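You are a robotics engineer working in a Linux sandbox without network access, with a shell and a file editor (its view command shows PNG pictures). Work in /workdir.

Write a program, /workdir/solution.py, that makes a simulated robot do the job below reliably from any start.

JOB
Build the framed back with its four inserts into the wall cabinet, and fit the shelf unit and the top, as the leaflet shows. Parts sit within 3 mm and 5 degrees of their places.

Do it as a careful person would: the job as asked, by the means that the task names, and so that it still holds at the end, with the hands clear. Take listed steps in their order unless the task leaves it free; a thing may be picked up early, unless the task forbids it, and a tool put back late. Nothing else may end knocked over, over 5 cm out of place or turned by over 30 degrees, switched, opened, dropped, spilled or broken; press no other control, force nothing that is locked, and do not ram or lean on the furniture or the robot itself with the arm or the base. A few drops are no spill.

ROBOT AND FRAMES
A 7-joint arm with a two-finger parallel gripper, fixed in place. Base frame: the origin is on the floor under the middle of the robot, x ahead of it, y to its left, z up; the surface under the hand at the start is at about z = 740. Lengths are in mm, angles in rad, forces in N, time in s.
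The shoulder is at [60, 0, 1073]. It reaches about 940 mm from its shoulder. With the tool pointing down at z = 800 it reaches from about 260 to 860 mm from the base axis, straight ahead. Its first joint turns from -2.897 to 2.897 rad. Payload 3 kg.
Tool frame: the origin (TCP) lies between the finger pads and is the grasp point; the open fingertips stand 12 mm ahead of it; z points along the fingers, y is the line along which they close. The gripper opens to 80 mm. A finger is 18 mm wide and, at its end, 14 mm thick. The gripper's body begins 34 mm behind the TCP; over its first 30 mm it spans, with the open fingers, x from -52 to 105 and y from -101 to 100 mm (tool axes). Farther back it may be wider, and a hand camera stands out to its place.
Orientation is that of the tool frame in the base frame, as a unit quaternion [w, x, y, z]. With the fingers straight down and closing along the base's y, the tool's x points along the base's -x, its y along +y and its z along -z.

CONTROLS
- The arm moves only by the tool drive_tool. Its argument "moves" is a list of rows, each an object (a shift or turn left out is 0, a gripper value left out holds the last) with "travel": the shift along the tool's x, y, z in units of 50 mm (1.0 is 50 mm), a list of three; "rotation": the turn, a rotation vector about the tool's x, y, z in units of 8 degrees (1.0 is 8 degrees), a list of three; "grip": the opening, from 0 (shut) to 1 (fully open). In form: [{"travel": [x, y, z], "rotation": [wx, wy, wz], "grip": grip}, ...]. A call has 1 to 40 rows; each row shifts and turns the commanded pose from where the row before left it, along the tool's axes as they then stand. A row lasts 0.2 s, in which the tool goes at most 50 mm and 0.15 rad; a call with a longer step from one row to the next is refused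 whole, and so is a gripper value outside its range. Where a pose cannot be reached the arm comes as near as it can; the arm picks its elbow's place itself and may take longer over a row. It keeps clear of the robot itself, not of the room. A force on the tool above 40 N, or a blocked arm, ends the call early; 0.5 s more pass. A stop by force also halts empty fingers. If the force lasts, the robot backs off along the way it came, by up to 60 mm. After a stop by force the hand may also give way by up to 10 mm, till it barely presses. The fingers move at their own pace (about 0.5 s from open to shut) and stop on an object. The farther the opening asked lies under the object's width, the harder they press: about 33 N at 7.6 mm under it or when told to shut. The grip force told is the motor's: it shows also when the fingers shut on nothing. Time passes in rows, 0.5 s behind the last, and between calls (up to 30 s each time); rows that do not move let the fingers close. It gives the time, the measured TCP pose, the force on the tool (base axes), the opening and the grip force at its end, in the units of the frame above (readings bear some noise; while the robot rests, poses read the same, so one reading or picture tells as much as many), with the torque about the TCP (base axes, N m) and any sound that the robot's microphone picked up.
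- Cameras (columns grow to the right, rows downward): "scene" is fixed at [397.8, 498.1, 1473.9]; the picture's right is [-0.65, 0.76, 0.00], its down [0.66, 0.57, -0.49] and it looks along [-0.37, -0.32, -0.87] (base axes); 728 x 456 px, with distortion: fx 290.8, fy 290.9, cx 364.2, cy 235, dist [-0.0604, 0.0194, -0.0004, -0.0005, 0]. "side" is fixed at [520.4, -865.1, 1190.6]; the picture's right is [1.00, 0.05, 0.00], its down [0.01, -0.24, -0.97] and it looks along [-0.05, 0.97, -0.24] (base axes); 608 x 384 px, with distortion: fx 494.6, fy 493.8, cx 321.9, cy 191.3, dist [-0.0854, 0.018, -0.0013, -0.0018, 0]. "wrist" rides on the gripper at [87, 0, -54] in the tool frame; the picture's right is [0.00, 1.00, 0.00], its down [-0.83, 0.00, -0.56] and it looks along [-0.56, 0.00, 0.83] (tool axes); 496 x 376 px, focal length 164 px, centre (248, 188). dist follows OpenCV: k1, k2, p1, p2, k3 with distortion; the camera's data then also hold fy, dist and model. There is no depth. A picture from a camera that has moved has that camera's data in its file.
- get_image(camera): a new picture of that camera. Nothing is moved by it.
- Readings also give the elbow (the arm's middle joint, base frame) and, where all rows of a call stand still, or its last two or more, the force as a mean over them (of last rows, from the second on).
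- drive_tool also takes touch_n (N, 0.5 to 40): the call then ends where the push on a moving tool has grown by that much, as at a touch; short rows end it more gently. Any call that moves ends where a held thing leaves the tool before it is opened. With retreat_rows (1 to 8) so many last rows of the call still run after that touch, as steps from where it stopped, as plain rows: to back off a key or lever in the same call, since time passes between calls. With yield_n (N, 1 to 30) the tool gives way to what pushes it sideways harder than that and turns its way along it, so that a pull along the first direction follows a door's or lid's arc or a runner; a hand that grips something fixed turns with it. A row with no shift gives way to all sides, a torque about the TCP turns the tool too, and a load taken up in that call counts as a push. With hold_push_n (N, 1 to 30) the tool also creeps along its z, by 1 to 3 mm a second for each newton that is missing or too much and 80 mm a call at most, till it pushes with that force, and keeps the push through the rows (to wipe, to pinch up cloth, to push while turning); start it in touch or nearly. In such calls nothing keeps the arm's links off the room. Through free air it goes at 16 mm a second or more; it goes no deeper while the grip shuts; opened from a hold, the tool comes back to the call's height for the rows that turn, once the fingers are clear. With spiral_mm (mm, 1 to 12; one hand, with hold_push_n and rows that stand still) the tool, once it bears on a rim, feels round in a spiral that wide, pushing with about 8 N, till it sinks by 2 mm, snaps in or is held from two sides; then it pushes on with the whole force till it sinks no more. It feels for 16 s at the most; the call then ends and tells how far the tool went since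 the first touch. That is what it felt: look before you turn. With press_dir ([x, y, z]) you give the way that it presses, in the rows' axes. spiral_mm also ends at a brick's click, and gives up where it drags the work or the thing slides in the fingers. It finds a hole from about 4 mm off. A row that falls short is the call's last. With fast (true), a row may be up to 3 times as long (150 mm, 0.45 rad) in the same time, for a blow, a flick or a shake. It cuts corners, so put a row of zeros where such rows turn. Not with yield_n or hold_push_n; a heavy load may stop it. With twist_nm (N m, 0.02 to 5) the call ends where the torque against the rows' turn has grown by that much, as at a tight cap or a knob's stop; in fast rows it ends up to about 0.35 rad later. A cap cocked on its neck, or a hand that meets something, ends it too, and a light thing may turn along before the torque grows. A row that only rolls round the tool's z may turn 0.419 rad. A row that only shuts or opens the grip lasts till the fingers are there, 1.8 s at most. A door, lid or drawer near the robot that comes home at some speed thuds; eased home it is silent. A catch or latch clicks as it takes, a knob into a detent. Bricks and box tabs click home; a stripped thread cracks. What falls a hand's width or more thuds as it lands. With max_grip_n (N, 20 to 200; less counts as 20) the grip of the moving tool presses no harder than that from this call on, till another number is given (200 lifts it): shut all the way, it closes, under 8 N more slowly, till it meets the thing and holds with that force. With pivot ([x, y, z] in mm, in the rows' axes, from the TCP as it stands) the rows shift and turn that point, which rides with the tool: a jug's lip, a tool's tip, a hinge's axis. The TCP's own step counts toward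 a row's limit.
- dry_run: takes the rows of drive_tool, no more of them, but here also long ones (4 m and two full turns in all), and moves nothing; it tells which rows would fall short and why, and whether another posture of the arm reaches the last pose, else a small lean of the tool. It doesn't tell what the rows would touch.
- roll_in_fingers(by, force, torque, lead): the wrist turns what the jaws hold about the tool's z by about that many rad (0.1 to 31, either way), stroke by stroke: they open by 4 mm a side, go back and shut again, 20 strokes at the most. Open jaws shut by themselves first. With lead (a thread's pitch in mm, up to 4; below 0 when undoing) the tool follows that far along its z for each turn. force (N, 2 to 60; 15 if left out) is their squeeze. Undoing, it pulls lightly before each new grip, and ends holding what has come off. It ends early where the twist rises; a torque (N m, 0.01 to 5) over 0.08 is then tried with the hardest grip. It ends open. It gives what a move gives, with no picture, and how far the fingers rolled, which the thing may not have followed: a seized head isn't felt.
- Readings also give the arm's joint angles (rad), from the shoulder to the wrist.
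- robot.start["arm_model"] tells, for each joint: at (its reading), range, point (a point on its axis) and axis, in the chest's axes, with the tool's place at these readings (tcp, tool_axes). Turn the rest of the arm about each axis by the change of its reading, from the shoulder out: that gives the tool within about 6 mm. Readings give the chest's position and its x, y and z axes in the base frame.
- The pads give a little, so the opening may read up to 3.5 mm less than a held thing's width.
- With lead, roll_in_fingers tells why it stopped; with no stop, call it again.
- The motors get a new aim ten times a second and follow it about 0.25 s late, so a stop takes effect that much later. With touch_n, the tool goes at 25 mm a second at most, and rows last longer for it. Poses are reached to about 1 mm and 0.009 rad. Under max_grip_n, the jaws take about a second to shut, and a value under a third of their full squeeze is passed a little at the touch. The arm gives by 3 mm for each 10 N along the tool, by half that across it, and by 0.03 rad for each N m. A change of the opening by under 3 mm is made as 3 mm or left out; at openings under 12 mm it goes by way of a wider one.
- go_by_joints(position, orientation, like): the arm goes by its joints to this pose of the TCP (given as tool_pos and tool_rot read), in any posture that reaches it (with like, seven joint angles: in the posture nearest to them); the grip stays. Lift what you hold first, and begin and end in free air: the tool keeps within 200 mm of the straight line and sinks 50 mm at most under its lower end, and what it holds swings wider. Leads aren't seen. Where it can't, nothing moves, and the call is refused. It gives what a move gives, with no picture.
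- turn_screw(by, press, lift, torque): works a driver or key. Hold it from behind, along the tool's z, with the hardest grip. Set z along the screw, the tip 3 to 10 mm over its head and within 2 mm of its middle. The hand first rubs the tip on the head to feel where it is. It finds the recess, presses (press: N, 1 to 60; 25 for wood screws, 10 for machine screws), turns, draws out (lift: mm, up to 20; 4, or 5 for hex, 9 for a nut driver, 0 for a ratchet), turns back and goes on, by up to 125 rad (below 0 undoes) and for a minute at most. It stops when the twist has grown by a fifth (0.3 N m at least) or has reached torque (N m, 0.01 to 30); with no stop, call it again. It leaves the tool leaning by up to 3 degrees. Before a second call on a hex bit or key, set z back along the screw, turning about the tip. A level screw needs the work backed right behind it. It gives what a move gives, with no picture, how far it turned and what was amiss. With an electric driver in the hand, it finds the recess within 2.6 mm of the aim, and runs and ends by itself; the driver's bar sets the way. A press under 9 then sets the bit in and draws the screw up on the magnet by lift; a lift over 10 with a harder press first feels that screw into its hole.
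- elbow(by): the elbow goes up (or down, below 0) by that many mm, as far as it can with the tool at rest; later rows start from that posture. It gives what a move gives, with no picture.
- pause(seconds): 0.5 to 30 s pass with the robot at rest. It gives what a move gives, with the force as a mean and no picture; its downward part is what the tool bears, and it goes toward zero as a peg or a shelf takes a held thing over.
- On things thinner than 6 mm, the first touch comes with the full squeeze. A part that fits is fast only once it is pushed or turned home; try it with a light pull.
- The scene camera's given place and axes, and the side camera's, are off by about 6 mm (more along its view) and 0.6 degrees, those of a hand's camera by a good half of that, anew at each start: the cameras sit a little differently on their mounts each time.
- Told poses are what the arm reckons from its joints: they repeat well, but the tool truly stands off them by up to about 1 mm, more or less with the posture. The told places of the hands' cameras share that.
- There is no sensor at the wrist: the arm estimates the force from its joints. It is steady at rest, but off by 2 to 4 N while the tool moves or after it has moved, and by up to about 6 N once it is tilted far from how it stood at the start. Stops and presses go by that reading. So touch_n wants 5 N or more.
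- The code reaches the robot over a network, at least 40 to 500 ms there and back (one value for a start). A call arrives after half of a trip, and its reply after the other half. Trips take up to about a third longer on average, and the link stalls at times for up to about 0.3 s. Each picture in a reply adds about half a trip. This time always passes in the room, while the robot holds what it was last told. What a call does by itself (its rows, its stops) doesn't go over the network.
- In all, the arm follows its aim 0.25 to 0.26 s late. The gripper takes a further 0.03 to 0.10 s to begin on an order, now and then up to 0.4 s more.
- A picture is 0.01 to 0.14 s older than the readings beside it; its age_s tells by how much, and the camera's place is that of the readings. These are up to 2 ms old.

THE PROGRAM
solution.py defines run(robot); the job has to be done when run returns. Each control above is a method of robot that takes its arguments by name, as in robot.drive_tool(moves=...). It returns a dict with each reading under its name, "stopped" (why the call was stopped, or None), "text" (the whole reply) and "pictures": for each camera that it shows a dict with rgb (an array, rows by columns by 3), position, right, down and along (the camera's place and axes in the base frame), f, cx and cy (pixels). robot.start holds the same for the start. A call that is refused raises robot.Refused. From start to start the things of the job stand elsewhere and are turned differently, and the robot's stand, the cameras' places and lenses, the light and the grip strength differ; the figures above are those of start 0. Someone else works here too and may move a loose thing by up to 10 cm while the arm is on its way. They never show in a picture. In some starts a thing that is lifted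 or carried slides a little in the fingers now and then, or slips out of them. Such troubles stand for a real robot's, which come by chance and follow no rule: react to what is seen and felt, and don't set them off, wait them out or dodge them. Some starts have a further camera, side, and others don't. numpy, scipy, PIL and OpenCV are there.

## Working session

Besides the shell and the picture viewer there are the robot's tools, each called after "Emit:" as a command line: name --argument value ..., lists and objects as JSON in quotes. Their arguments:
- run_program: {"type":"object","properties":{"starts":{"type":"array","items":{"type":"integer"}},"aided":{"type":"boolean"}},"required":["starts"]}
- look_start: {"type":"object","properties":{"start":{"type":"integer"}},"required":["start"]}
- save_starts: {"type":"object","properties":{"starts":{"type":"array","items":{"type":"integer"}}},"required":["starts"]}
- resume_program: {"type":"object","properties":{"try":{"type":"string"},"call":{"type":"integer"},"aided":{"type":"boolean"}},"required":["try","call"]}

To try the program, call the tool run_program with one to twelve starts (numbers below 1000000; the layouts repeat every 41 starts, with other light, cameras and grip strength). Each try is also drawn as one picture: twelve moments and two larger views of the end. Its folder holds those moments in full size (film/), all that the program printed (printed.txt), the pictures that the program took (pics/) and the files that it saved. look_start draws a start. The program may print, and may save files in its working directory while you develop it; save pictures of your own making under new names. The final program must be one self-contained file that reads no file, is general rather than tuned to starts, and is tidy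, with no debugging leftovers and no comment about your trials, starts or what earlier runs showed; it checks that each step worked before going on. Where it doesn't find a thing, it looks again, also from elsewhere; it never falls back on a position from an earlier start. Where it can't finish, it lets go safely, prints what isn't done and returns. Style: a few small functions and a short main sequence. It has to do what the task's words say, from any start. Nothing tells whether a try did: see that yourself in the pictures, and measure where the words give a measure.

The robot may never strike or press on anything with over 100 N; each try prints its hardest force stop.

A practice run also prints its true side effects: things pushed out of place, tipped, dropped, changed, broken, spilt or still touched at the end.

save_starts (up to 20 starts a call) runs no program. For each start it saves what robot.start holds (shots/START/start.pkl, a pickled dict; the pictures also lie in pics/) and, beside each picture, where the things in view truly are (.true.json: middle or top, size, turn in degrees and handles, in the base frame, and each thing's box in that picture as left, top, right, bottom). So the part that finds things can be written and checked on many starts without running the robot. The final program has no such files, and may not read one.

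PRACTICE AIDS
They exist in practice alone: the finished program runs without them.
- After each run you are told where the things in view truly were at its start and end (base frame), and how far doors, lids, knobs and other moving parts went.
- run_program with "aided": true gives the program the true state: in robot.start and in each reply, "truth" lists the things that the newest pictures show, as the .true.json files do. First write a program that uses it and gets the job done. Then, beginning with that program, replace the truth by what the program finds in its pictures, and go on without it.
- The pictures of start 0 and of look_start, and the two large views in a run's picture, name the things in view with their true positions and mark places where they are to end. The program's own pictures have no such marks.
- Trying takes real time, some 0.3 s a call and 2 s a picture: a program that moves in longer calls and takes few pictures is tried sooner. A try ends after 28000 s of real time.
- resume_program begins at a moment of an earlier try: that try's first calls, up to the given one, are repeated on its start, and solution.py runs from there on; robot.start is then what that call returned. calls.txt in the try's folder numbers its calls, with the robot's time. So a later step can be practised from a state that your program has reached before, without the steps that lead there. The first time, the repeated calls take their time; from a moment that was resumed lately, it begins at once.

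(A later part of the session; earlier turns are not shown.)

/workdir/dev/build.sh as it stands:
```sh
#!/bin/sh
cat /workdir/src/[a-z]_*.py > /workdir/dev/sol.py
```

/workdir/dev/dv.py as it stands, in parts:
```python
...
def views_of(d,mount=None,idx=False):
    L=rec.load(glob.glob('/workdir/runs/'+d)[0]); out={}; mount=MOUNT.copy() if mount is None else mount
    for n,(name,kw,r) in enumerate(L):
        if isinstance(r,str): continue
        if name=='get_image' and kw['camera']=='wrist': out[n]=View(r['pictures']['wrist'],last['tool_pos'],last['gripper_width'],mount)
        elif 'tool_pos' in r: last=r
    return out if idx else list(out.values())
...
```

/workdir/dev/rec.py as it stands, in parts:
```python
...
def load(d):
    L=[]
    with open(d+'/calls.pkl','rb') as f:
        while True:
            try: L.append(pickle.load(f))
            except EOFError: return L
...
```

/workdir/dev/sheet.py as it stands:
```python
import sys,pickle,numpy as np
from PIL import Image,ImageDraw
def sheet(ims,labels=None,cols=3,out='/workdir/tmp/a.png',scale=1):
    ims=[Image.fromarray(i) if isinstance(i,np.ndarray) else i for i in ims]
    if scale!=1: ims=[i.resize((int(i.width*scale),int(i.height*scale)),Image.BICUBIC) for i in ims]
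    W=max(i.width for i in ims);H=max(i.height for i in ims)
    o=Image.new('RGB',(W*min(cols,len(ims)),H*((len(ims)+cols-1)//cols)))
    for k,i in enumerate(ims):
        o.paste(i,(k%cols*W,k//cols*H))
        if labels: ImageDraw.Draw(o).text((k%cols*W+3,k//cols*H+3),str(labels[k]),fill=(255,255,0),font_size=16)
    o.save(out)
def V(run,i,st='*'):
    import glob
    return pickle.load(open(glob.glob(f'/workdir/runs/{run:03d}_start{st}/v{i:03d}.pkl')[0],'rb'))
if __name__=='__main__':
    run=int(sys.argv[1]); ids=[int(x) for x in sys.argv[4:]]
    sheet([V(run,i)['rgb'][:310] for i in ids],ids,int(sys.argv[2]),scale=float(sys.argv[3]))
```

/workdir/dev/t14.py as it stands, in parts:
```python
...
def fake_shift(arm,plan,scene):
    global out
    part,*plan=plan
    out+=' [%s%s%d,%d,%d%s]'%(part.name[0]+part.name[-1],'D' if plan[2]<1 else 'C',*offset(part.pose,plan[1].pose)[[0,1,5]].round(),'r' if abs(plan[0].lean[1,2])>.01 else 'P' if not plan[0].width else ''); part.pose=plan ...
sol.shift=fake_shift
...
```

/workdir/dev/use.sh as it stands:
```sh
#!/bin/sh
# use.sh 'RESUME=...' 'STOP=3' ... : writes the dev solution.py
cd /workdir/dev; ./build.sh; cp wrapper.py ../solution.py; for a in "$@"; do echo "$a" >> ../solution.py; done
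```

View /workdir/tmp/a.png

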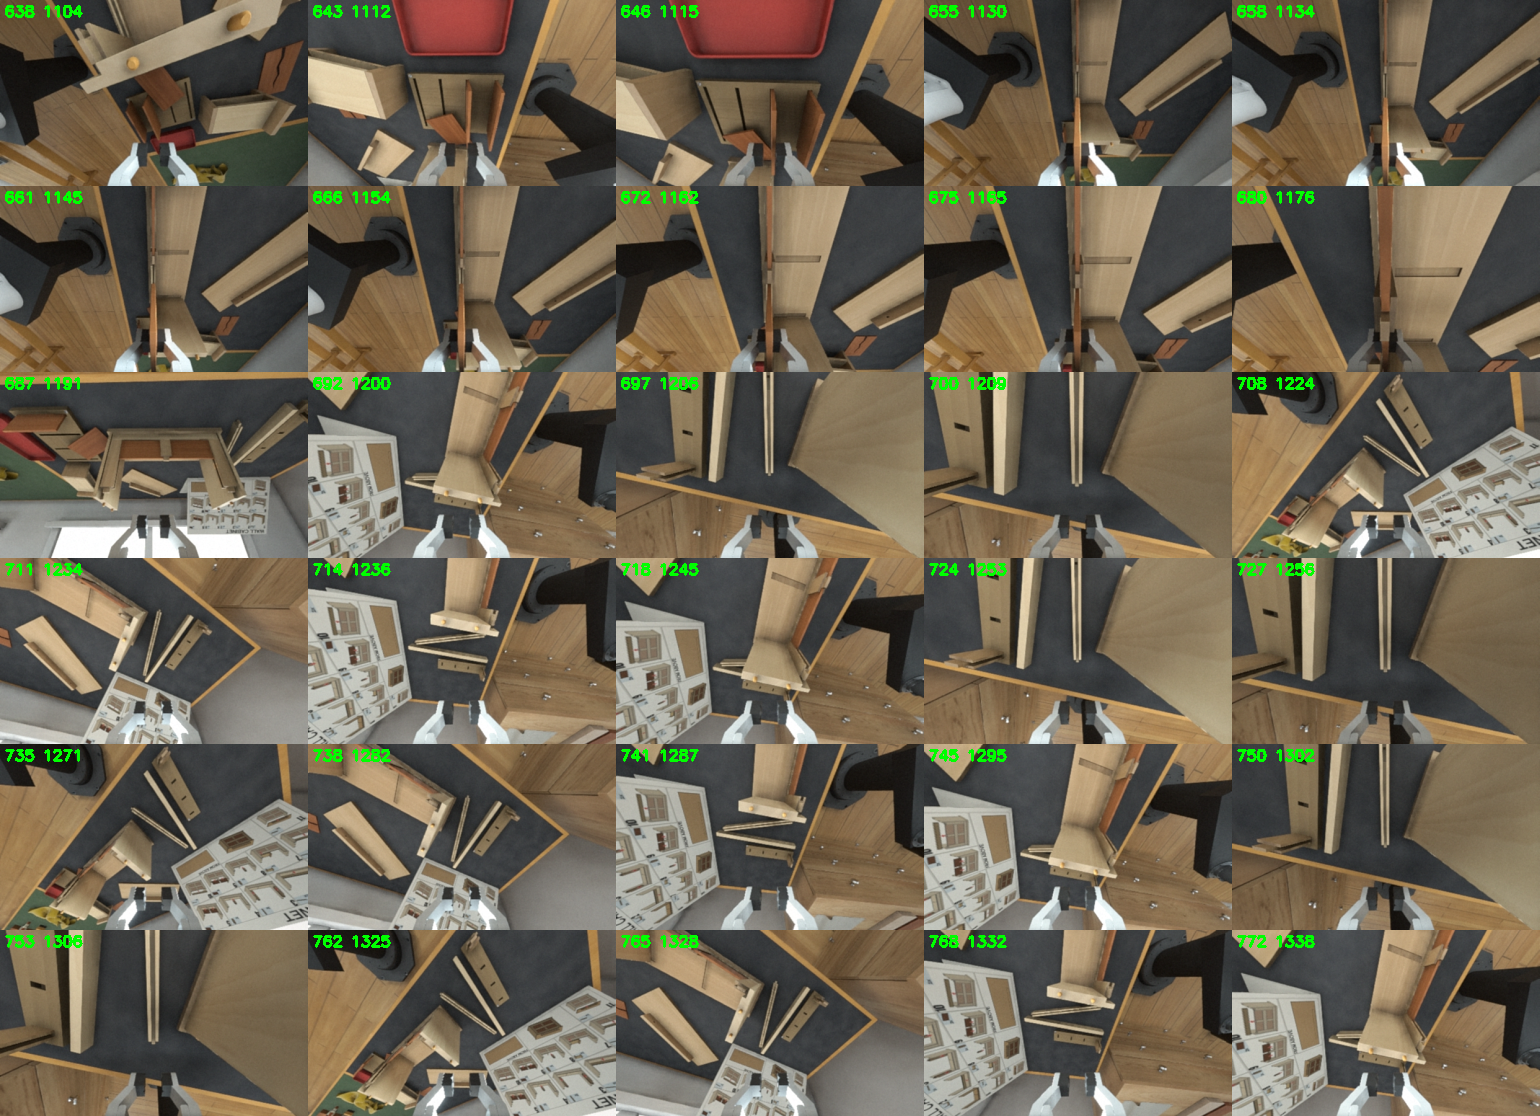

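```bash
cd /workdir; sed -n '690,712p' runs/034_start250/calls.txt; sed -i "s/'D' if plan\[2\]<1 else 'C'/'G' if plan[2] is None else 'D' if plan[2]<1 else 'C'/" dev/t14.py; cd dev; python t14.py 4 7 11 13 20 21 22 23 25 26 30 32 34 35 36 37 38 39; ./use.sh; tail -3 ../solution.py
```

```text
690 1195.5 s go_by_joints
691 1198.5 s drive_tool
692 1199.6 s pause
693 1199.6 s get_image
694 1202.5 s drive_tool
695 1203.6 s pause
696 1203.7 s get_image
697 1206.2 s drive_tool
698 1207.1 s drive_tool
699 1208.1 s drive_tool
700 1209.3 s drive_tool
701 1210.7 s drive_tool
702 1216.8 s go_by_joints
703 1217.8 s pause
704 1217.9 s get_image
705 1220.5 s go_by_joints
706 1221.5 s pause
707 1221.6 s get_image
708 1224.1 s go_by_joints
709 1225.2 s pause
710 1225.3 s get_image
711 1234.2 s drive_tool
712 1235.3 s go_by_joints
 4: [blC0,-35,0r]  5  9  3 [mlG35,0,0] [tpD0,0,-25r] |  2  4  1 12 12r  0  0  0  4  9 20s
 7: [blD-35,0,0] 10  5  3 [mlD-35,0,0] |  2  1  1  7  0  0  3  2  3  4 17s
11:  7  5  3 |  2  3  5 14  0  0  3  3  3  1 8s
13:  9  5  3 [mlD0,-35,0] [tpD-35,35,0] |  2  5  5  7y  1  0  1  0  4 12 24s
20:  3  4  3 [mlD35,0,0] |  2 11  2  4  0  0  3  0  3  6 9s
21: [blD35,0,0]  9  5  3 |  2  5  4  6  1  0  2  0  3  3 11s
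22:  5  5  3 [mlD-35,0,0] |  2  3  4  6  0  0  1  0  3  5y 11s
23: [blD0,35,0r]  5  4  3 [mlD35,0,0] [tpD0,35,0] |  2  3  2  6  0  0  1  0  3  3 19s
25:  5  4  3 |  2  3  7  3  0  0  3  2  3  2 5s
26: 11  4  3 [mlD35,0,0] |  2  8 14  6  0  0  3  1  3  2 10s
30: [blD-70,0,0]  7  4  3 [stC0,0,60r] [tpD0,35,25] |  2  4  4  8  1  0  0  0  3  7 42s
32:  4  6  6 [tpD0,35,0] |  2  2  2  3  0  0  0  2  5  2 11s
34:  7  4  3 |  2  4  4  3  0  0  1  0  3  2 4s
35:  6  5  3 [stG35,0,25r] [tpD-35,70,25r] |  2  7 10  3  9  0  3  1  4  8 26s
36: [blD-35,0,0]  8  5  3 |  2  3  2  3  0  0  0  0 12 14 17s
37: ---  3 --- [mlD-70,0,0] |  3  1  4  5  0  0  4 18 11  1 36s
38:  6  4  3 [tpD0,35,0] |  2  7  8  3  0  0  1  0  3  8y 11s
39: [blD-70,0,0]  7  4  3 [mlG0,-35,0] |  2  3  3 12  1  0  1  0  4  2 19s
    except Stop: print('! stopped')
    finally: sol.install,sol.survey,sol.fetch,sol.choose_part,sol.build=install,survey,fetch,choose,build
def run(robot): rec.wrap(main,robot)
```

Emit:
run_program --starts '[250,257,259,266,267,268,269,271,272,276,278,281]'

```text
start 250: the program ran to its end; ended at 1026 s after 647 calls; force stops 0; side effects: none; picture: runs/035_start250/film.png
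truly, at the start (base frame, mm): 
truly, at the end (base frame, mm): wall cabinet carcass middle [385.0, 487.0, 847.0], turned -45.0 degrees; long rail middle [352.0, 455.0, 762.0], turned 135.0 degrees; long rail middle [352.0, 455.0, 936.0], turned -45.0 degrees; tenoned rail middle [353.0, 455.0, 849.0], turned -45.0 degrees; long stile middle [445.0, 361.0, 849.0], turned -48.0 degrees; short muntin middle [353.0, 456.0, 892.0], turned -45.0 degrees; long stile middle [260.0, 549.0, 849.0], turned 136.0 degrees; short muntin middle [352.0, 455.0, 806.0], turned -45.0 degrees; cherry insert middle [307.0, 502.0, 805.0], turned 135.0 degrees; cherry insert middle [398.0, 409.0, 805.0], turned 135.0 degrees; cherry insert middle [307.0, 502.0, 891.0], turned 135.0 degrees; cherry insert middle [398.0, 409.0, 891.0], turned 135.0 degrees; shelf unit middle [436.0, 444.0, 798.0], turned -46.0 degrees; cabinet top board middle [385.0, 488.0, 964.0], turned -45.0 degrees
! end
real 2654 s, waiting 2481 s, 647 calls

start 257: the program ran to its end; ended at 834 s after 554 calls; force stops 0; side effects: none; picture: runs/035_start257/film.png
truly, at the start (base frame, mm): wall cabinet carcass middle [354.0, 329.0, 847.0], turned 128.0 degrees; long rail middle [286.0, 578.0, 755.0], turned 42.0 degrees; long rail middle [220.0, 609.0, 755.0], turned 46.0 degrees; tenoned rail middle [253.0, 600.0, 754.0], turned 45.0 degrees; long stile middle [154.0, 652.0, 828.0], turned 135.0 degrees; short muntin middle [78.0, 576.0, 785.0], turned -45.0 degrees; long stile middle [192.0, 690.0, 828.0], turned -45.0 degrees; short muntin middle [116.0, 614.0, 785.0], turned -45.0 degrees; cherry insert middle [624.0, 239.0, 777.0], turned -45.0 degrees; cherry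 insert middle [588.0, 204.0, 777.0], turned -45.0 degrees; cherry insert middle [553.0, 168.0, 777.0], turned -45.0 degrees; cherry insert middle [518.0, 133.0, 777.0], turned -45.0 degrees; shelf unit middle [796.0, 311.0, 788.0], turned -26.0 degrees; cabinet top board middle [594.0, 480.0, 759.0], turned -116.0 degrees
truly, at the end (base frame, mm): wall cabinet carcass middle [353.0, 329.0, 847.0], turned 128.0 degrees; long rail middle [390.0, 358.0, 762.0], turned -52.0 degrees; long rail middle [390.0, 357.0, 936.0], turned -52.0 degrees; tenoned rail middle [390.0, 357.0, 849.0], turned -52.0 degrees; long stile middle [308.0, 461.0, 849.0], turned 127.0 degrees; short muntin middle [390.0, 358.0, 892.0], turned 128.0 degrees; long stile middle [472.0, 254.0, 849.0], turned -52.0 degrees; short muntin middle [390.0, 358.0, 806.0], turned 128.0 degrees; cherry insert middle [430.0, 307.0, 805.0], turned 128.0 degrees; cherry insert middle [349.0, 408.0, 805.0], turned 129.0 degrees; cherry insert middle [350.0, 408.0, 891.0], turned -51.0 degrees; cherry insert middle [431.0, 307.0, 891.0], turned 128.0 degrees; shelf unit middle [307.0, 378.0, 798.0], turned 129.0 degrees; cabinet top board middle [353.0, 329.0, 964.0], turned 128.0 degrees
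! end
real 2296 s, waiting 2138 s, 554 calls

start 259: the program ran to its end; ended at 1023 s after 627 calls; force stops 0; side effects: none; picture: runs/035_start259/film.png
truly, at the start (base frame, mm): 
truly, at the end (base frame, mm): wall cabinet carcass middle [588.0, 373.0, 847.0], turned -45.0 degrees; long rail middle [555.0, 342.0, 762.0], turned 135.0 degrees; long rail middle [555.0, 341.0, 936.0], turned -46.0 degrees; tenoned rail middle [556.0, 341.0, 849.0], turned -45.0 degrees; long stile middle [648.0, 247.0, 849.0], turned -47.0 degrees; short muntin middle [555.0, 342.0, 892.0], turned -46.0 degrees; long stile middle [463.0, 435.0, 849.0], turned 136.0 degrees; short muntin middle [556.0, 342.0, 806.0], turned -46.0 degrees; cherry insert middle [510.0, 388.0, 805.0], turned -45.0 degrees; cherry insert middle [601.0, 295.0, 805.0], turned 135.0 degrees; cherry insert middle [510.0, 388.0, 891.0], turned -45.0 degrees; cherry insert middle [601.0, 295.0, 891.0], turned 135.0 degrees; shelf unit middle [640.0, 330.0, 798.0], turned -46.0 degrees; cabinet top board middle [587.0, 374.0, 964.0], turned -46.0 degrees
! dropped insert at [693.52  96.96 868.35] home [694.12  97.86 778.05]
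! found again insert [-10.09   0.48   6.31  -0.01   7.3   -0.47] [-0.13  0.    0.99]
! measured insert [-9.19  0.09  6.17 -0.27  6.65 -0.41] [-0.12 -0.    0.99]
! end
real 2724 s, waiting 2526 s, 627 calls

start 266: the program ran to its end; ended at 1066 s after 689 calls; force stops 0; side effects: none; picture: runs/035_start266/film.png
truly, at the start (base frame, mm): 
truly, at the end (base frame, mm): 
! put back
! put back
! found again insert [  13.72    8.09   12.85   20.17 -116.61 -116.7 ] [-0.  1.  0.]
! found again insert [  13.8     8.03   12.88   20.3  -116.55 -116.62] [-0.  1.  0.]
Not done, as the insert is not found. Still to fit: insert, insert, top rail, top.
! end
real 2885 s, waiting 2711 s, 689 calls

start 267: the program ran to its end; ended at 975 s after 594 calls; force stops 0; side effects: none; picture: runs/035_start267/film.png
truly, at the start (base frame, mm): 
truly, at the end (base frame, mm): wall cabinet carcass middle [504.0, 423.0, 847.0], turned -56.0 degrees; long rail middle [466.0, 398.0, 762.0], turned 124.0 degrees; long rail middle [466.0, 399.0, 936.0], turned -57.0 degrees; tenoned rail middle [466.0, 399.0, 849.0], turned 124.0 degrees; long stile middle [539.0, 288.0, 849.0], turned -57.0 degrees; short muntin middle [466.0, 399.0, 892.0], turned -57.0 degrees; long stile middle [393.0, 509.0, 849.0], turned 125.0 degrees; short muntin middle [466.0, 398.0, 806.0], turned -56.0 degrees; cherry insert middle [503.0, 344.0, 805.0], turned -57.0 degrees; cherry insert middle [430.0, 453.0, 805.0], turned -57.0 degrees; cherry insert middle [430.0, 453.0, 891.0], turned -57.0 degrees; cherry insert middle [502.0, 345.0, 891.0], turned -56.0 degrees; shelf unit middle [547.0, 371.0, 798.0], turned -56.0 degrees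; cabinet top board middle [504.0, 424.0, 964.0], turned -57.0 degrees; split insert middle [884.0, 428.0, 742.0], turned -45.0 degrees
! found again shelf unit [-60.62   0.28  -0.42   0.04   0.08   0.17] [0. 0. 1.]
! end
real 2502 s, waiting 2332 s, 594 calls

start 268: the program ran to its end; ended at 1042 s after 590 calls; force stops 0; side effects: none; picture: runs/035_start268/film.png
truly, at the start (base frame, mm): 
truly, at the end (base frame, mm): wall cabinet carcass middle [507.0, 5.0, 847.0], turned -94.0 degrees; long rail middle [461.0, 8.0, 762.0], turned 86.0 degrees; long rail middle [461.0, 9.0, 936.0], turned 86.0 degrees; tenoned rail middle [462.0, 8.0, 849.0], turned 86.0 degrees; long stile middle [471.0, 140.0, 849.0], turned 87.0 degrees; short muntin middle [462.0, 9.0, 892.0], turned -94.0 degrees; long stile middle [452.0, -124.0, 849.0], turned -95.0 degrees; short muntin middle [461.0, 8.0, 806.0], turned -94.0 degrees; cherry insert middle [466.0, 73.0, 805.0], turned -94.0 degrees; cherry insert middle [457.0, -57.0, 805.0], turned 86.0 degrees; cherry insert middle [466.0, 73.0, 891.0], turned -94.0 degrees; cherry insert middle [457.0, -56.0, 891.0], turned 86.0 degrees; shelf unit middle [509.0, -62.0, 798.0], turned -94.0 degrees; cabinet top board middle [507.0, 5.0, 964.0], turned -94.0 degrees; split insert middle [778.0, -272.0, 742.0], turned -90.0 degrees
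! end
real 2741 s, waiting 2580 s, 590 calls

start 269: the program ran to its end; ended at 964 s after 603 calls; force stops 0; side effects: none; picture: runs/035_start269/film.png
truly, at the start (base frame, mm): 
truly, at the end (base frame, mm): wall cabinet carcass middle [447.0, 351.0, 847.0], turned -42.0 degrees; long rail middle [416.0, 317.0, 762.0], turned 138.0 degrees; long rail middle [417.0, 317.0, 936.0], turned 138.0 degrees; tenoned rail middle [417.0, 317.0, 849.0], turned 138.0 degrees; long stile middle [318.0, 405.0, 849.0], turned 141.0 degrees; short muntin middle [416.0, 317.0, 892.0], turned -41.0 degrees; long stile middle [515.0, 229.0, 849.0], turned -44.0 degrees; short muntin middle [416.0, 317.0, 806.0], turned -41.0 degrees; cherry insert middle [368.0, 360.0, 891.0], turned -42.0 degrees; cherry insert middle [368.0, 360.0, 805.0], turned -42.0 degrees; cherry insert middle [466.0, 273.0, 805.0], turned 138.0 degrees; cherry insert middle [465.0, 274.0, 891.0], turned -42.0 degrees; shelf unit middle [500.0, 311.0, 798.0], turned -42.0 degrees; cabinet top board middle [447.0, 351.0, 964.0], turned -42.0 degrees; split insert middle [813.0, 358.0, 742.0], turned -45.0 degrees
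! end
real 2506 s, waiting 2319 s, 603 calls

start 271: the program ran to its end; ended at 1072 s after 551 calls; force stops 0; side effects: none; picture: runs/035_start271/film.png
truly, at the start (base frame, mm): wall cabinet carcass middle [425.0, 257.0, 847.0], turned -55.0 degrees; long rail middle [324.0, 477.0, 755.0], turned 57.0 degrees; long rail middle [243.0, 501.0, 755.0], turned 41.0 degrees; tenoned rail middle [165.0, 651.0, 754.0], turned -141.0 degrees; long stile middle [190.0, 546.0, 828.0], turned 135.0 degrees; short muntin middle [113.0, 470.0, 785.0], turned -45.0 degrees; long stile middle [228.0, 584.0, 828.0], turned -45.0 degrees; short muntin middle [151.0, 508.0, 785.0], turned -45.0 degrees; cherry insert middle [659.0, 133.0, 777.0], turned -45.0 degrees; cherry insert middle [624.0, 98.0, 777.0], turned -45.0 degrees; cherry insert middle [588.0, 62.0, 777.0], turned -45.0 degrees; cherry insert middle [553.0, 27.0, 777.0], turned -45.0 degrees; shelf unit middle [774.0, 293.0, 788.0], turned 48.0 degrees; cabinet top board middle [591.0, 427.0, 759.0], turned -49.0 degrees
truly, at the end (base frame, mm): wall cabinet carcass middle [426.0, 256.0, 847.0], turned -55.0 degrees; long rail middle [389.0, 230.0, 762.0], turned -55.0 degrees; long rail middle [389.0, 231.0, 936.0], turned 125.0 degrees; tenoned rail middle [389.0, 231.0, 849.0], turned 125.0 degrees; long stile middle [313.0, 339.0, 849.0], turned 126.0 degrees; short muntin middle [389.0, 231.0, 892.0], turned -56.0 degrees; long stile middle [464.0, 122.0, 849.0], turned -57.0 degrees; short muntin middle [389.0, 230.0, 806.0], turned -55.0 degrees; cherry insert middle [351.0, 284.0, 805.0], turned -55.0 degrees; cherry insert middle [427.0, 176.0, 805.0], turned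 125.0 degrees; cherry insert middle [352.0, 284.0, 891.0], turned -55.0 degrees; cherry insert middle [426.0, 177.0, 891.0], turned 125.0 degrees; shelf unit middle [469.0, 205.0, 798.0], turned -55.0 degrees; cabinet top board middle [427.0, 257.0, 964.0], turned -55.0 degrees; split insert middle [813.0, 287.0, 742.0], turned -45.0 degrees
! end
real 2744 s, waiting 2583 s, 551 calls

start 272: the program ran to its end; ended at 40 s after 23 calls; force stops 0; side effects: none; picture: runs/035_start272/film.png
truly, at the start (base frame, mm): 
truly, at the end (base frame, mm): 
Not done, as the carcass is not found. Still to fit: bottom rail, stile, stile, muntin, insert, insert, middle rail, shelf unit, muntin, insert, insert, top rail, top.
! end
real 65 s, waiting 55 s, 23 calls

start 276: the program ran to its end; ended at 1358 s after 650 calls; force stops 0; side effects: none; picture: runs/035_start276/film.png
truly, at the start (base frame, mm): wall cabinet carcass middle [517.0, 371.0, 847.0], turned 138.0 degrees; long rail middle [401.0, 522.0, 755.0], turned 44.0 degrees; long rail middle [321.0, 576.0, 755.0], turned 48.0 degrees; tenoned rail middle [374.0, 565.0, 754.0], turned 43.0 degrees; long stile middle [260.0, 617.0, 828.0], turned 135.0 degrees; short muntin middle [184.0, 540.0, 785.0], turned -45.0 degrees; long stile middle [298.0, 655.0, 828.0], turned -45.0 degrees; short muntin middle [222.0, 578.0, 785.0], turned -45.0 degrees; cherry insert middle [730.0, 204.0, 777.0], turned -45.0 degrees; cherry insert middle [694.0, 168.0, 777.0], turned -45.0 degrees; cherry insert middle [659.0, 133.0, 777.0], turned -45.0 degrees; cherry insert middle [624.0, 98.0, 777.0], turned -45.0 degrees; shelf unit middle [816.0,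 250.0, 788.0], turned -139.0 degrees; cabinet top board middle [653.0, 471.0, 759.0], turned -41.0 degrees
truly, at the end (base frame, mm): wall cabinet carcass middle [514.0, 371.0, 847.0], turned 139.0 degrees; long rail middle [544.0, 406.0, 762.0], turned 140.0 degrees; long rail middle [544.0, 406.0, 936.0], turned -41.0 degrees; tenoned rail middle [544.0, 406.0, 849.0], turned 139.0 degrees; long stile middle [644.0, 320.0, 849.0], turned -39.0 degrees; short muntin middle [544.0, 406.0, 892.0], turned 139.0 degrees; long stile middle [444.0, 492.0, 849.0], turned 139.0 degrees; short muntin middle [544.0, 406.0, 806.0], turned 140.0 degrees; cherry insert middle [594.0, 363.0, 805.0], turned 139.0 degrees; cherry insert middle [494.0, 448.0, 805.0], turned -41.0 degrees; cherry insert middle [594.0, 363.0, 891.0], turned 139.0 degrees; cherry insert middle [495.0, 448.0, 891.0], turned -41.0 degrees; shelf unit middle [459.0, 410.0, 798.0], turned 139.0 degrees; cabinet top board middle [514.0, 370.0, 964.0], turned 139.0 degrees
! dropped shelf unit at [807.85 244.2  929.51] home [816.99 251.25 788.24]
! found again shelf unit [-29.02   1.12   0.21  -0.06  -0.1   -3.27] [0. 0. 1.]
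! end
real 3102 s, waiting 2896 s, 650 calls

start 278: the program ran to its end; ended at 696 s after 394 calls; force stops 0; side effects: wc stile0 is still touched; picture: runs/035_start278/film.png
truly, at the start (base frame, mm): wall cabinet carcass middle [259.0, 401.0, 847.0], turned -48.0 degrees; long rail middle [-33.0, 503.0, 755.0], turned 136.0 degrees; long rail middle [176.0, 606.0, 755.0], turned 45.0 degrees; tenoned rail middle [82.0, 619.0, 754.0], turned 35.0 degrees; long stile middle [13.0, 652.0, 828.0], turned 135.0 degrees; short muntin middle [-64.0, 576.0, 785.0], turned -45.0 degrees; long stile middle [51.0, 690.0, 828.0], turned -45.0 degrees; short muntin middle [-25.0, 614.0, 785.0], turned -45.0 degrees; cherry insert middle [482.0, 239.0, 777.0], turned -45.0 degrees; cherry insert middle [447.0, 204.0, 777.0], turned -45.0 degrees; cherry insert middle [412.0, 168.0, 777.0], turned -45.0 degrees; cherry insert middle [376.0, 133.0, 777.0], turned -45.0 degrees; shelf unit middle [653.0, 387.0, 788.0], turned 73.0 degrees; cabinet top board middle [395.0, 507.0, 759.0], turned -39.0 degrees
truly, at the end (base frame, mm): wall cabinet carcass middle [263.0, 395.0, 847.0], turned -46.0 degrees; long rail middle [230.0, 363.0, 762.0], turned 134.0 degrees; long rail middle [176.0, 606.0, 755.0], turned 45.0 degrees; tenoned rail middle [82.0, 619.0, 754.0], turned 35.0 degrees; long stile middle [508.0, 458.0, 1146.0], turned 29.0 degrees; short muntin middle [-64.0, 576.0, 785.0], turned -45.0 degrees; long stile middle [138.0, 458.0, 849.0], turned 135.0 degrees; short muntin middle [-25.0, 614.0, 785.0], turned -39.0 degrees; cherry insert middle [482.0, 239.0, 777.0], turned -45.0 degrees; cherry insert middle [447.0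, 204.0, 777.0], turned -45.0 degrees; cherry insert middle [412.0, 168.0, 777.0], turned -45.0 degrees; cherry insert middle [376.0, 133.0, 777.0], turned -45.0 degrees; shelf unit middle [653.0, 387.0, 788.0], turned 73.0 degrees; cabinet top board middle [395.0, 507.0, 759.0], turned -39.0 degrees
! put back
! found again stile [-17.06  22.74  24.57 -83.29  65.16 -63.24] [ 0.09 -0.99 -0.14]
! measured stile [-16.62  22.88  22.4  -77.97  69.38 -58.13] [-0.03 -0.99 -0.14]
! stood up stile 0
Not done, as the stile is not found. Still to fit: stile, muntin, insert, insert, middle rail, shelf unit, muntin, insert, insert, top rail, top.
! end
real 1745 s, waiting 1579 s, 394 calls

start 281: the program ran to its end; ended at 1170 s after 664 calls; force stops 0; side effects: none; picture: runs/035_start281/film.png
truly, at the start (base frame, mm): wall cabinet carcass middle [541.0, 327.0, 847.0], turned -39.0 degrees; long rail middle [445.0, 531.0, 755.0], turned 43.0 degrees; long rail middle [370.0, 585.0, 755.0], turned 51.0 degrees; tenoned rail middle [445.0, 597.0, 754.0], turned 45.0 degrees; long stile middle [331.0, 617.0, 828.0], turned 135.0 degrees; short muntin middle [255.0, 540.0, 785.0], turned -45.0 degrees; long stile middle [369.0, 655.0, 828.0], turned -45.0 degrees; short muntin middle [293.0, 578.0, 785.0], turned -45.0 degrees; cherry insert middle [800.0, 204.0, 777.0], turned -45.0 degrees; cherry insert middle [765.0, 168.0, 777.0], turned -45.0 degrees; cherry insert middle [730.0, 133.0, 777.0], turned -45.0 degrees; cherry insert middle [694.0, 98.0, 777.0], turned -45.0 degrees; shelf unit middle [913.0, 233.0, 788.0], turned -80.0 degrees; cabinet top board middle [779.0, 529.0, 759.0], turned 174.0 degrees
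truly, at the end (base frame, mm): wall cabinet carcass middle [543.0, 326.0, 847.0], turned -38.0 degrees; long rail middle [515.0, 290.0, 762.0], turned 142.0 degrees; long rail middle [515.0, 290.0, 936.0], turned 142.0 degrees; tenoned rail middle [515.0, 290.0, 849.0], turned -38.0 degrees; long stile middle [619.0, 209.0, 849.0], turned -39.0 degrees; short muntin middle [515.0, 290.0, 892.0], turned -38.0 degrees; long stile middle [411.0, 371.0, 849.0], turned 142.0 degrees; short muntin middle [515.0, 290.0, 806.0], turned -37.0 degrees; cherry insert middle [566.0, 250.0, 805.0], turned -38.0 degrees; cherry insert middle [463.0, 330.0, 805.0], turned -38.0 degrees; cherry insert middle [463.0, 330.0, 891.0], turned -38.0 degrees; cherry insert middle [566.0, 250.0, 891.0], turned 142.0 degrees; shelf unit middle [600.0, 289.0, 798.0], turned -38.0 degrees; cabinet top board middle [543.0, 326.0, 964.0], turned -38.0 degrees
! dropped middle rail at [444.92 596.94 778.8 ] home [444.49 597.18 754.  ]
! end
real 2877 s, waiting 2698 s, 664 calls
```

```bash
cd /workdir; cp -r src bak/src_run035; cat runs/035_start272/log.txt | cut -c1-170; cd dev; python - <<'E'
from dv import *
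vs=views_of('035_start272')
L=rec.load('/workdir/runs/035_start272'); P=L[0][2]['pictures']
sheet([v.image.astype('u1')[:310] for v in vs]+[P['scene']['rgb'][::1,::1][:310,100:596]],None,3)
E
```

```text
  #1 drive t=1.1 p=[492.0, 17.6, 1130.4] F=[-2.3, -0.7, 1.8] T=[0.06, -0.19, 0.1] w=79.9 
  #2 go_by t=3.1 p=[409.3, -233.1, 1130.1] F=[-1.8, -0.4, -0.1] T=[0.04, -0.17, 0.0] w=79.9 
  #4 picture
  #5 go_by t=7.1 p=[479.5, 17.5, 1130.1] F=[-0.7, 0.2, -0.9] T=[-0.04, -0.1, -0.05] w=79.9 
  #7 picture
  #8 go_by t=11.1 p=[389.6, 260.8, 1129.8] F=[-3.5, -0.1, -0.4] T=[0.1, -0.36, 0.0] w=79.9 
  #10 picture
    carcass 0 0.37 0.76 [441. 307. 845.] [-0. -0.  1.]
    carcass 0 0.37 0.65 [446. 312. 843.] [0. 0. 1.]
    carcass 0 0.27 0.42 [648. 533. 842.] [-0. -0.  1.]
    carcass 0 0.27 0.43 [646. 535. 843.] [0. 0. 1.]
    carcass 0 0.2 0.43 [382. 256. 843.] [ 0. -0.  1.]
    carcass 0 0.2 0.37 [385. 259. 843.] [0. 0. 1.]
    carcass 0 0.17 0.24 [442. -92. 843.] [0. 0. 1.]
    carcass 0 0.17 0.24 [445. -92. 842.] [-0.  0.  1.]
    carcass 0 0.17 0.32 [ 594. -100.  842.] [-0.  0.  1.]
    carcass 0 0.17 0.29 [594. -99. 842.] [0. 0. 1.]
    carcass 0 0.17 0.33 [386. 109. 842.] [ 0. -0.  1.]
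    carcass 0 0.17 0.32 [387. 109. 842.] [-0.  0.  1.]
    carcass 0 0.16 0.31 [171. 174. 843.] [ 0. -0.  1.]
    carcass 0 0.16 0.29 [171. 173. 843.] [-0.  0.  1.]
  #11 go_by t=19.6 p=[218.6, -388.5, 1130.0] F=[-1.4, 0.3, 1.2] T=[-0.06, -0.07, -0.02] w=79.9 
  #13 picture
  #14 go_by t=23.8 p=[464.4, -113.3, 1129.9] F=[-2.6, -0.8, 0.3] T=[0.13, -0.29, -0.01] w=79.9 
  #16 picture
  #17 go_by t=27.8 p=[453.8, 146.0, 1130.0] F=[-1.7, 0.1, 0.9] T=[-0.03, -0.28, 0.05] w=79.9 
  #19 picture
  #20 go_by t=32.1 p=[187.6, 400.3, 1129.9] F=[-1.3, 0.8, -0.1] T=[-0.03, -0.19, 0.0] w=79.9 
  #22 picture
    carcass 0 0.37 0.74 [441. 307. 845.] [-0. -0.  1.]
    carcass 0 0.37 0.6 [446. 311. 843.] [-0.  0.  1.]
    carcass 0 0.3 0.47 [647. 536. 842.] [-0.   -0.01  1.  ]
    carcass 0 0.3 0.46 [649. 534. 842.] [ 0. -0.  1.]
    carcass 0 0.23 0.46 [180. 471. 842.] [-0.  0.  1.]
    carcass 0 0.23 0.42 [178. 468. 843.] [ 0. -0.  1.]
    carcass 0 0.21 0.36 [324. 332. 841.] [-0.   -0.01  1.  ]
    carcass 0 0.21 0.34 [319. 327. 844.] [0. 0. 1.]
    carcass 0 0.17 0.28 [221. 514. 844.] [ 0. -0.  1.]
    carcass 0 0.17 0.27 [232. 522. 843.] [-0. -0.  1.]
    carcass 0 0.17 0.33 [424.  73. 842.] [ 0. -0.  1.]
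    carcass 0 0.17 0.28 [423.  72. 843.] [ 0. -0.  1.]
    carcass 0 0.16 0.32 [290. 207. 843.] [ 0. -0.  1.]
    carcass 0 0.16 0.29 [289. 207. 843.] [-0. -0.  1.]
  #23 drive t=39.6 p=[188.0, 399.8, 1189.7] F=[-2.4, 0.1, 0.9] T=[-0.03, -0.31, 0.03] w=79.9 
Not done, as the carcass is not found. Still to fit: bottom rail, stile, stile, muntin, insert, insert, middle rail, shelf unit, muntin, insert, insert, top rail, top.
== state 23
! end
real 65 s, waiting 55 s, 23 calls
```

View /workdir/tmp/a.png

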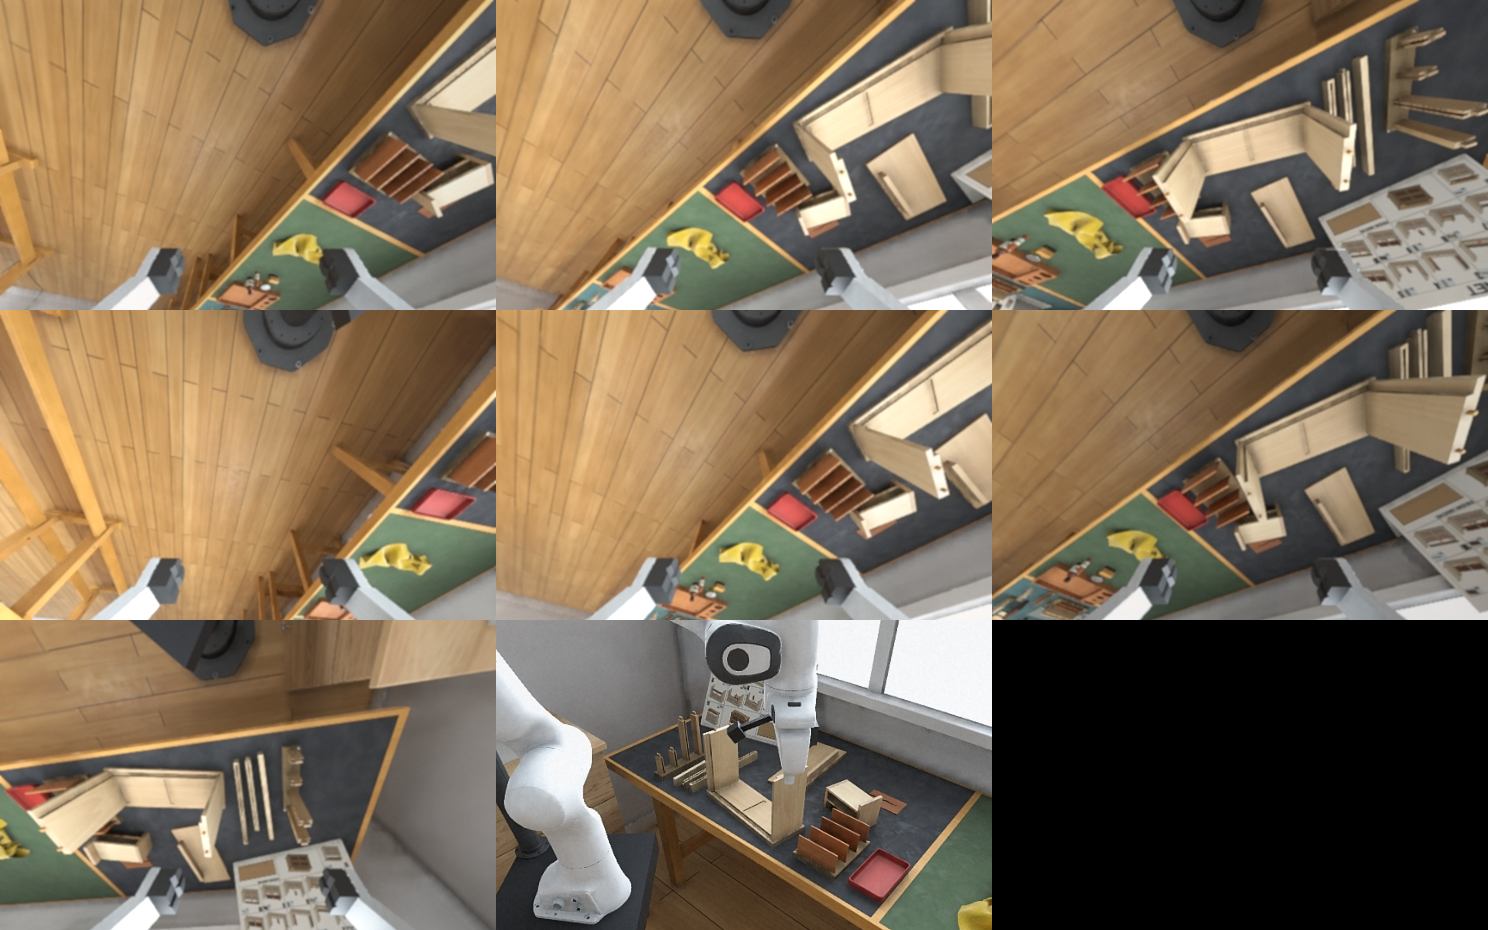

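```bash
cd /workdir; python - <<'E'
import glob,re,numpy as np
rows=[]
for f in sorted(glob.glob('runs/0[23]*/log.txt')):
    L=[]
    for l in open(f):
        m=re.match(r'\s+carcass (\d )?([\d.]+) ([\d.-]+) \[\s*([-\d.]+)\s+([-\d.]+)',l)
        if m: L.append([float(x) for x in m.groups()[1:]])
        elif L: break
    if L:
        L=np.array(L); b=L[L[:,1].argmax()]; near=np.hypot(L[:,2]-b[2],L[:,3]-b[3])<25
        s=np.sort(L[near,1])[::-1]
        rows.append((b[1],f.split('/')[1],b[0],s[1] if len(s)>1 else 0,L[~near,1].max(initial=0)))
for r in sorted(rows)[:14]: print(r)
print(len(rows)); print(sorted(round(r[0]-r[3],2) for r in rows)[:12]); print(sorted(r[4] for r in rows)[-8:])
E
cat dev/t68.py
```

```text
(np.float64(0.76), '035_start272', np.float64(0.37), np.float64(0.65), np.float64(0.43))
(np.float64(0.82), '035_start250', np.float64(0.37), np.float64(0.71), np.float64(0.56))
(np.float64(0.84), '035_start267', np.float64(0.31), np.float64(0.76), np.float64(0.58))
(np.float64(0.95), '035_start276', np.float64(0.46), np.float64(0.84), np.float64(0.5))
(np.float64(0.95), '035_start281', np.float64(0.35), np.float64(0.73), np.float64(0.56))
(np.float64(0.97), '031_start0', np.float64(0.4), np.float64(0.72), np.float64(0.55))
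(np.float64(0.97), '032_start6', np.float64(0.4), np.float64(0.75), np.float64(0.58))
(np.float64(1.0), '031_start5', np.float64(0.47), np.float64(0.87), np.float64(0.59))
(np.float64(1.03), '035_start259', np.float64(0.34), np.float64(0.83), np.float64(0.48))
(np.float64(1.05), '032_start7', np.float64(0.43), np.float64(0.8), np.float64(0.52))
(np.float64(1.1), '035_start271', np.float64(0.51), np.float64(0.89), np.float64(0.58))
(np.float64(1.11), '033_start205', np.float64(0.43), np.float64(0.81), np.float64(0.56))
(np.float64(1.11), '033_start207', np.float64(0.37), np.float64(0.82), np.float64(0.61))
(np.float64(1.11), '035_start266', np.float64(0.47), np.float64(0.86), np.float64(0.48))
34
[np.float64(0.08), np.float64(0.11), np.float64(0.11), np.float64(0.11), np.float64(0.13), np.float64(0.17), np.float64(0.2), np.float64(0.2), np.float64(0.2), np.float64(0.2), np.float64(0.21), np.float64(0.21)]
[np.float64(0.56), np.float64(0.57), np.float64(0.58), np.float64(0.58), np.float64(0.58), np.float64(0.59), np.float64(0.61), np.float64(0.64)]
from rp import *
for run in sys.argv[1:]:
    fs=sorted(int(f.split('state')[-1][:-4]) for f in glob.glob(f'/workdir/runs/{run}/state*.pkl'))
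    if not fs: continue
    a,old=state(run,fs[0]); r=Fake(run,0,fs[0]+50); arm=Arm(r); scene=[]; t0=time.time(); o=io.StringIO(); msg=''
    with contextlib.redirect_stdout(o):
        try: survey(arm,scene)
        except End: msg='END'
        except Trouble as t: msg=str(t)
    out=[]
    for t in old:
        if t.carrier: continue
        n=first(t.shape,scene)
        if n is None: out.append(t.name+' MISSING'); continue
        d=offset(t.pose,n.pose); d[5]=(d[5]+90)%180-90 if t.shape in SYMMETRIC else d[5]
        if norm(d[:3])>1.5 or norm(d[3:])>1: out.append(f'{t.name} {d.round(1)}')
    out+=[t.name+' NEW' for t in scene if not first(t.shape,old)]
    L=o.getvalue().split('\n'); m=lambda nm:sorted((float(l.split('[')[0].split()[-1]) for l in L if l.strip().startswith(nm+' ') and l.split('[')[0].split()[-4]!='rack'+'x'),reverse=True)[:2]
    print(run,r.n,fs[0],msg,'%.0fs'%(time.time()-t0),'scrap',m('split insert'),out,flush=True)
```

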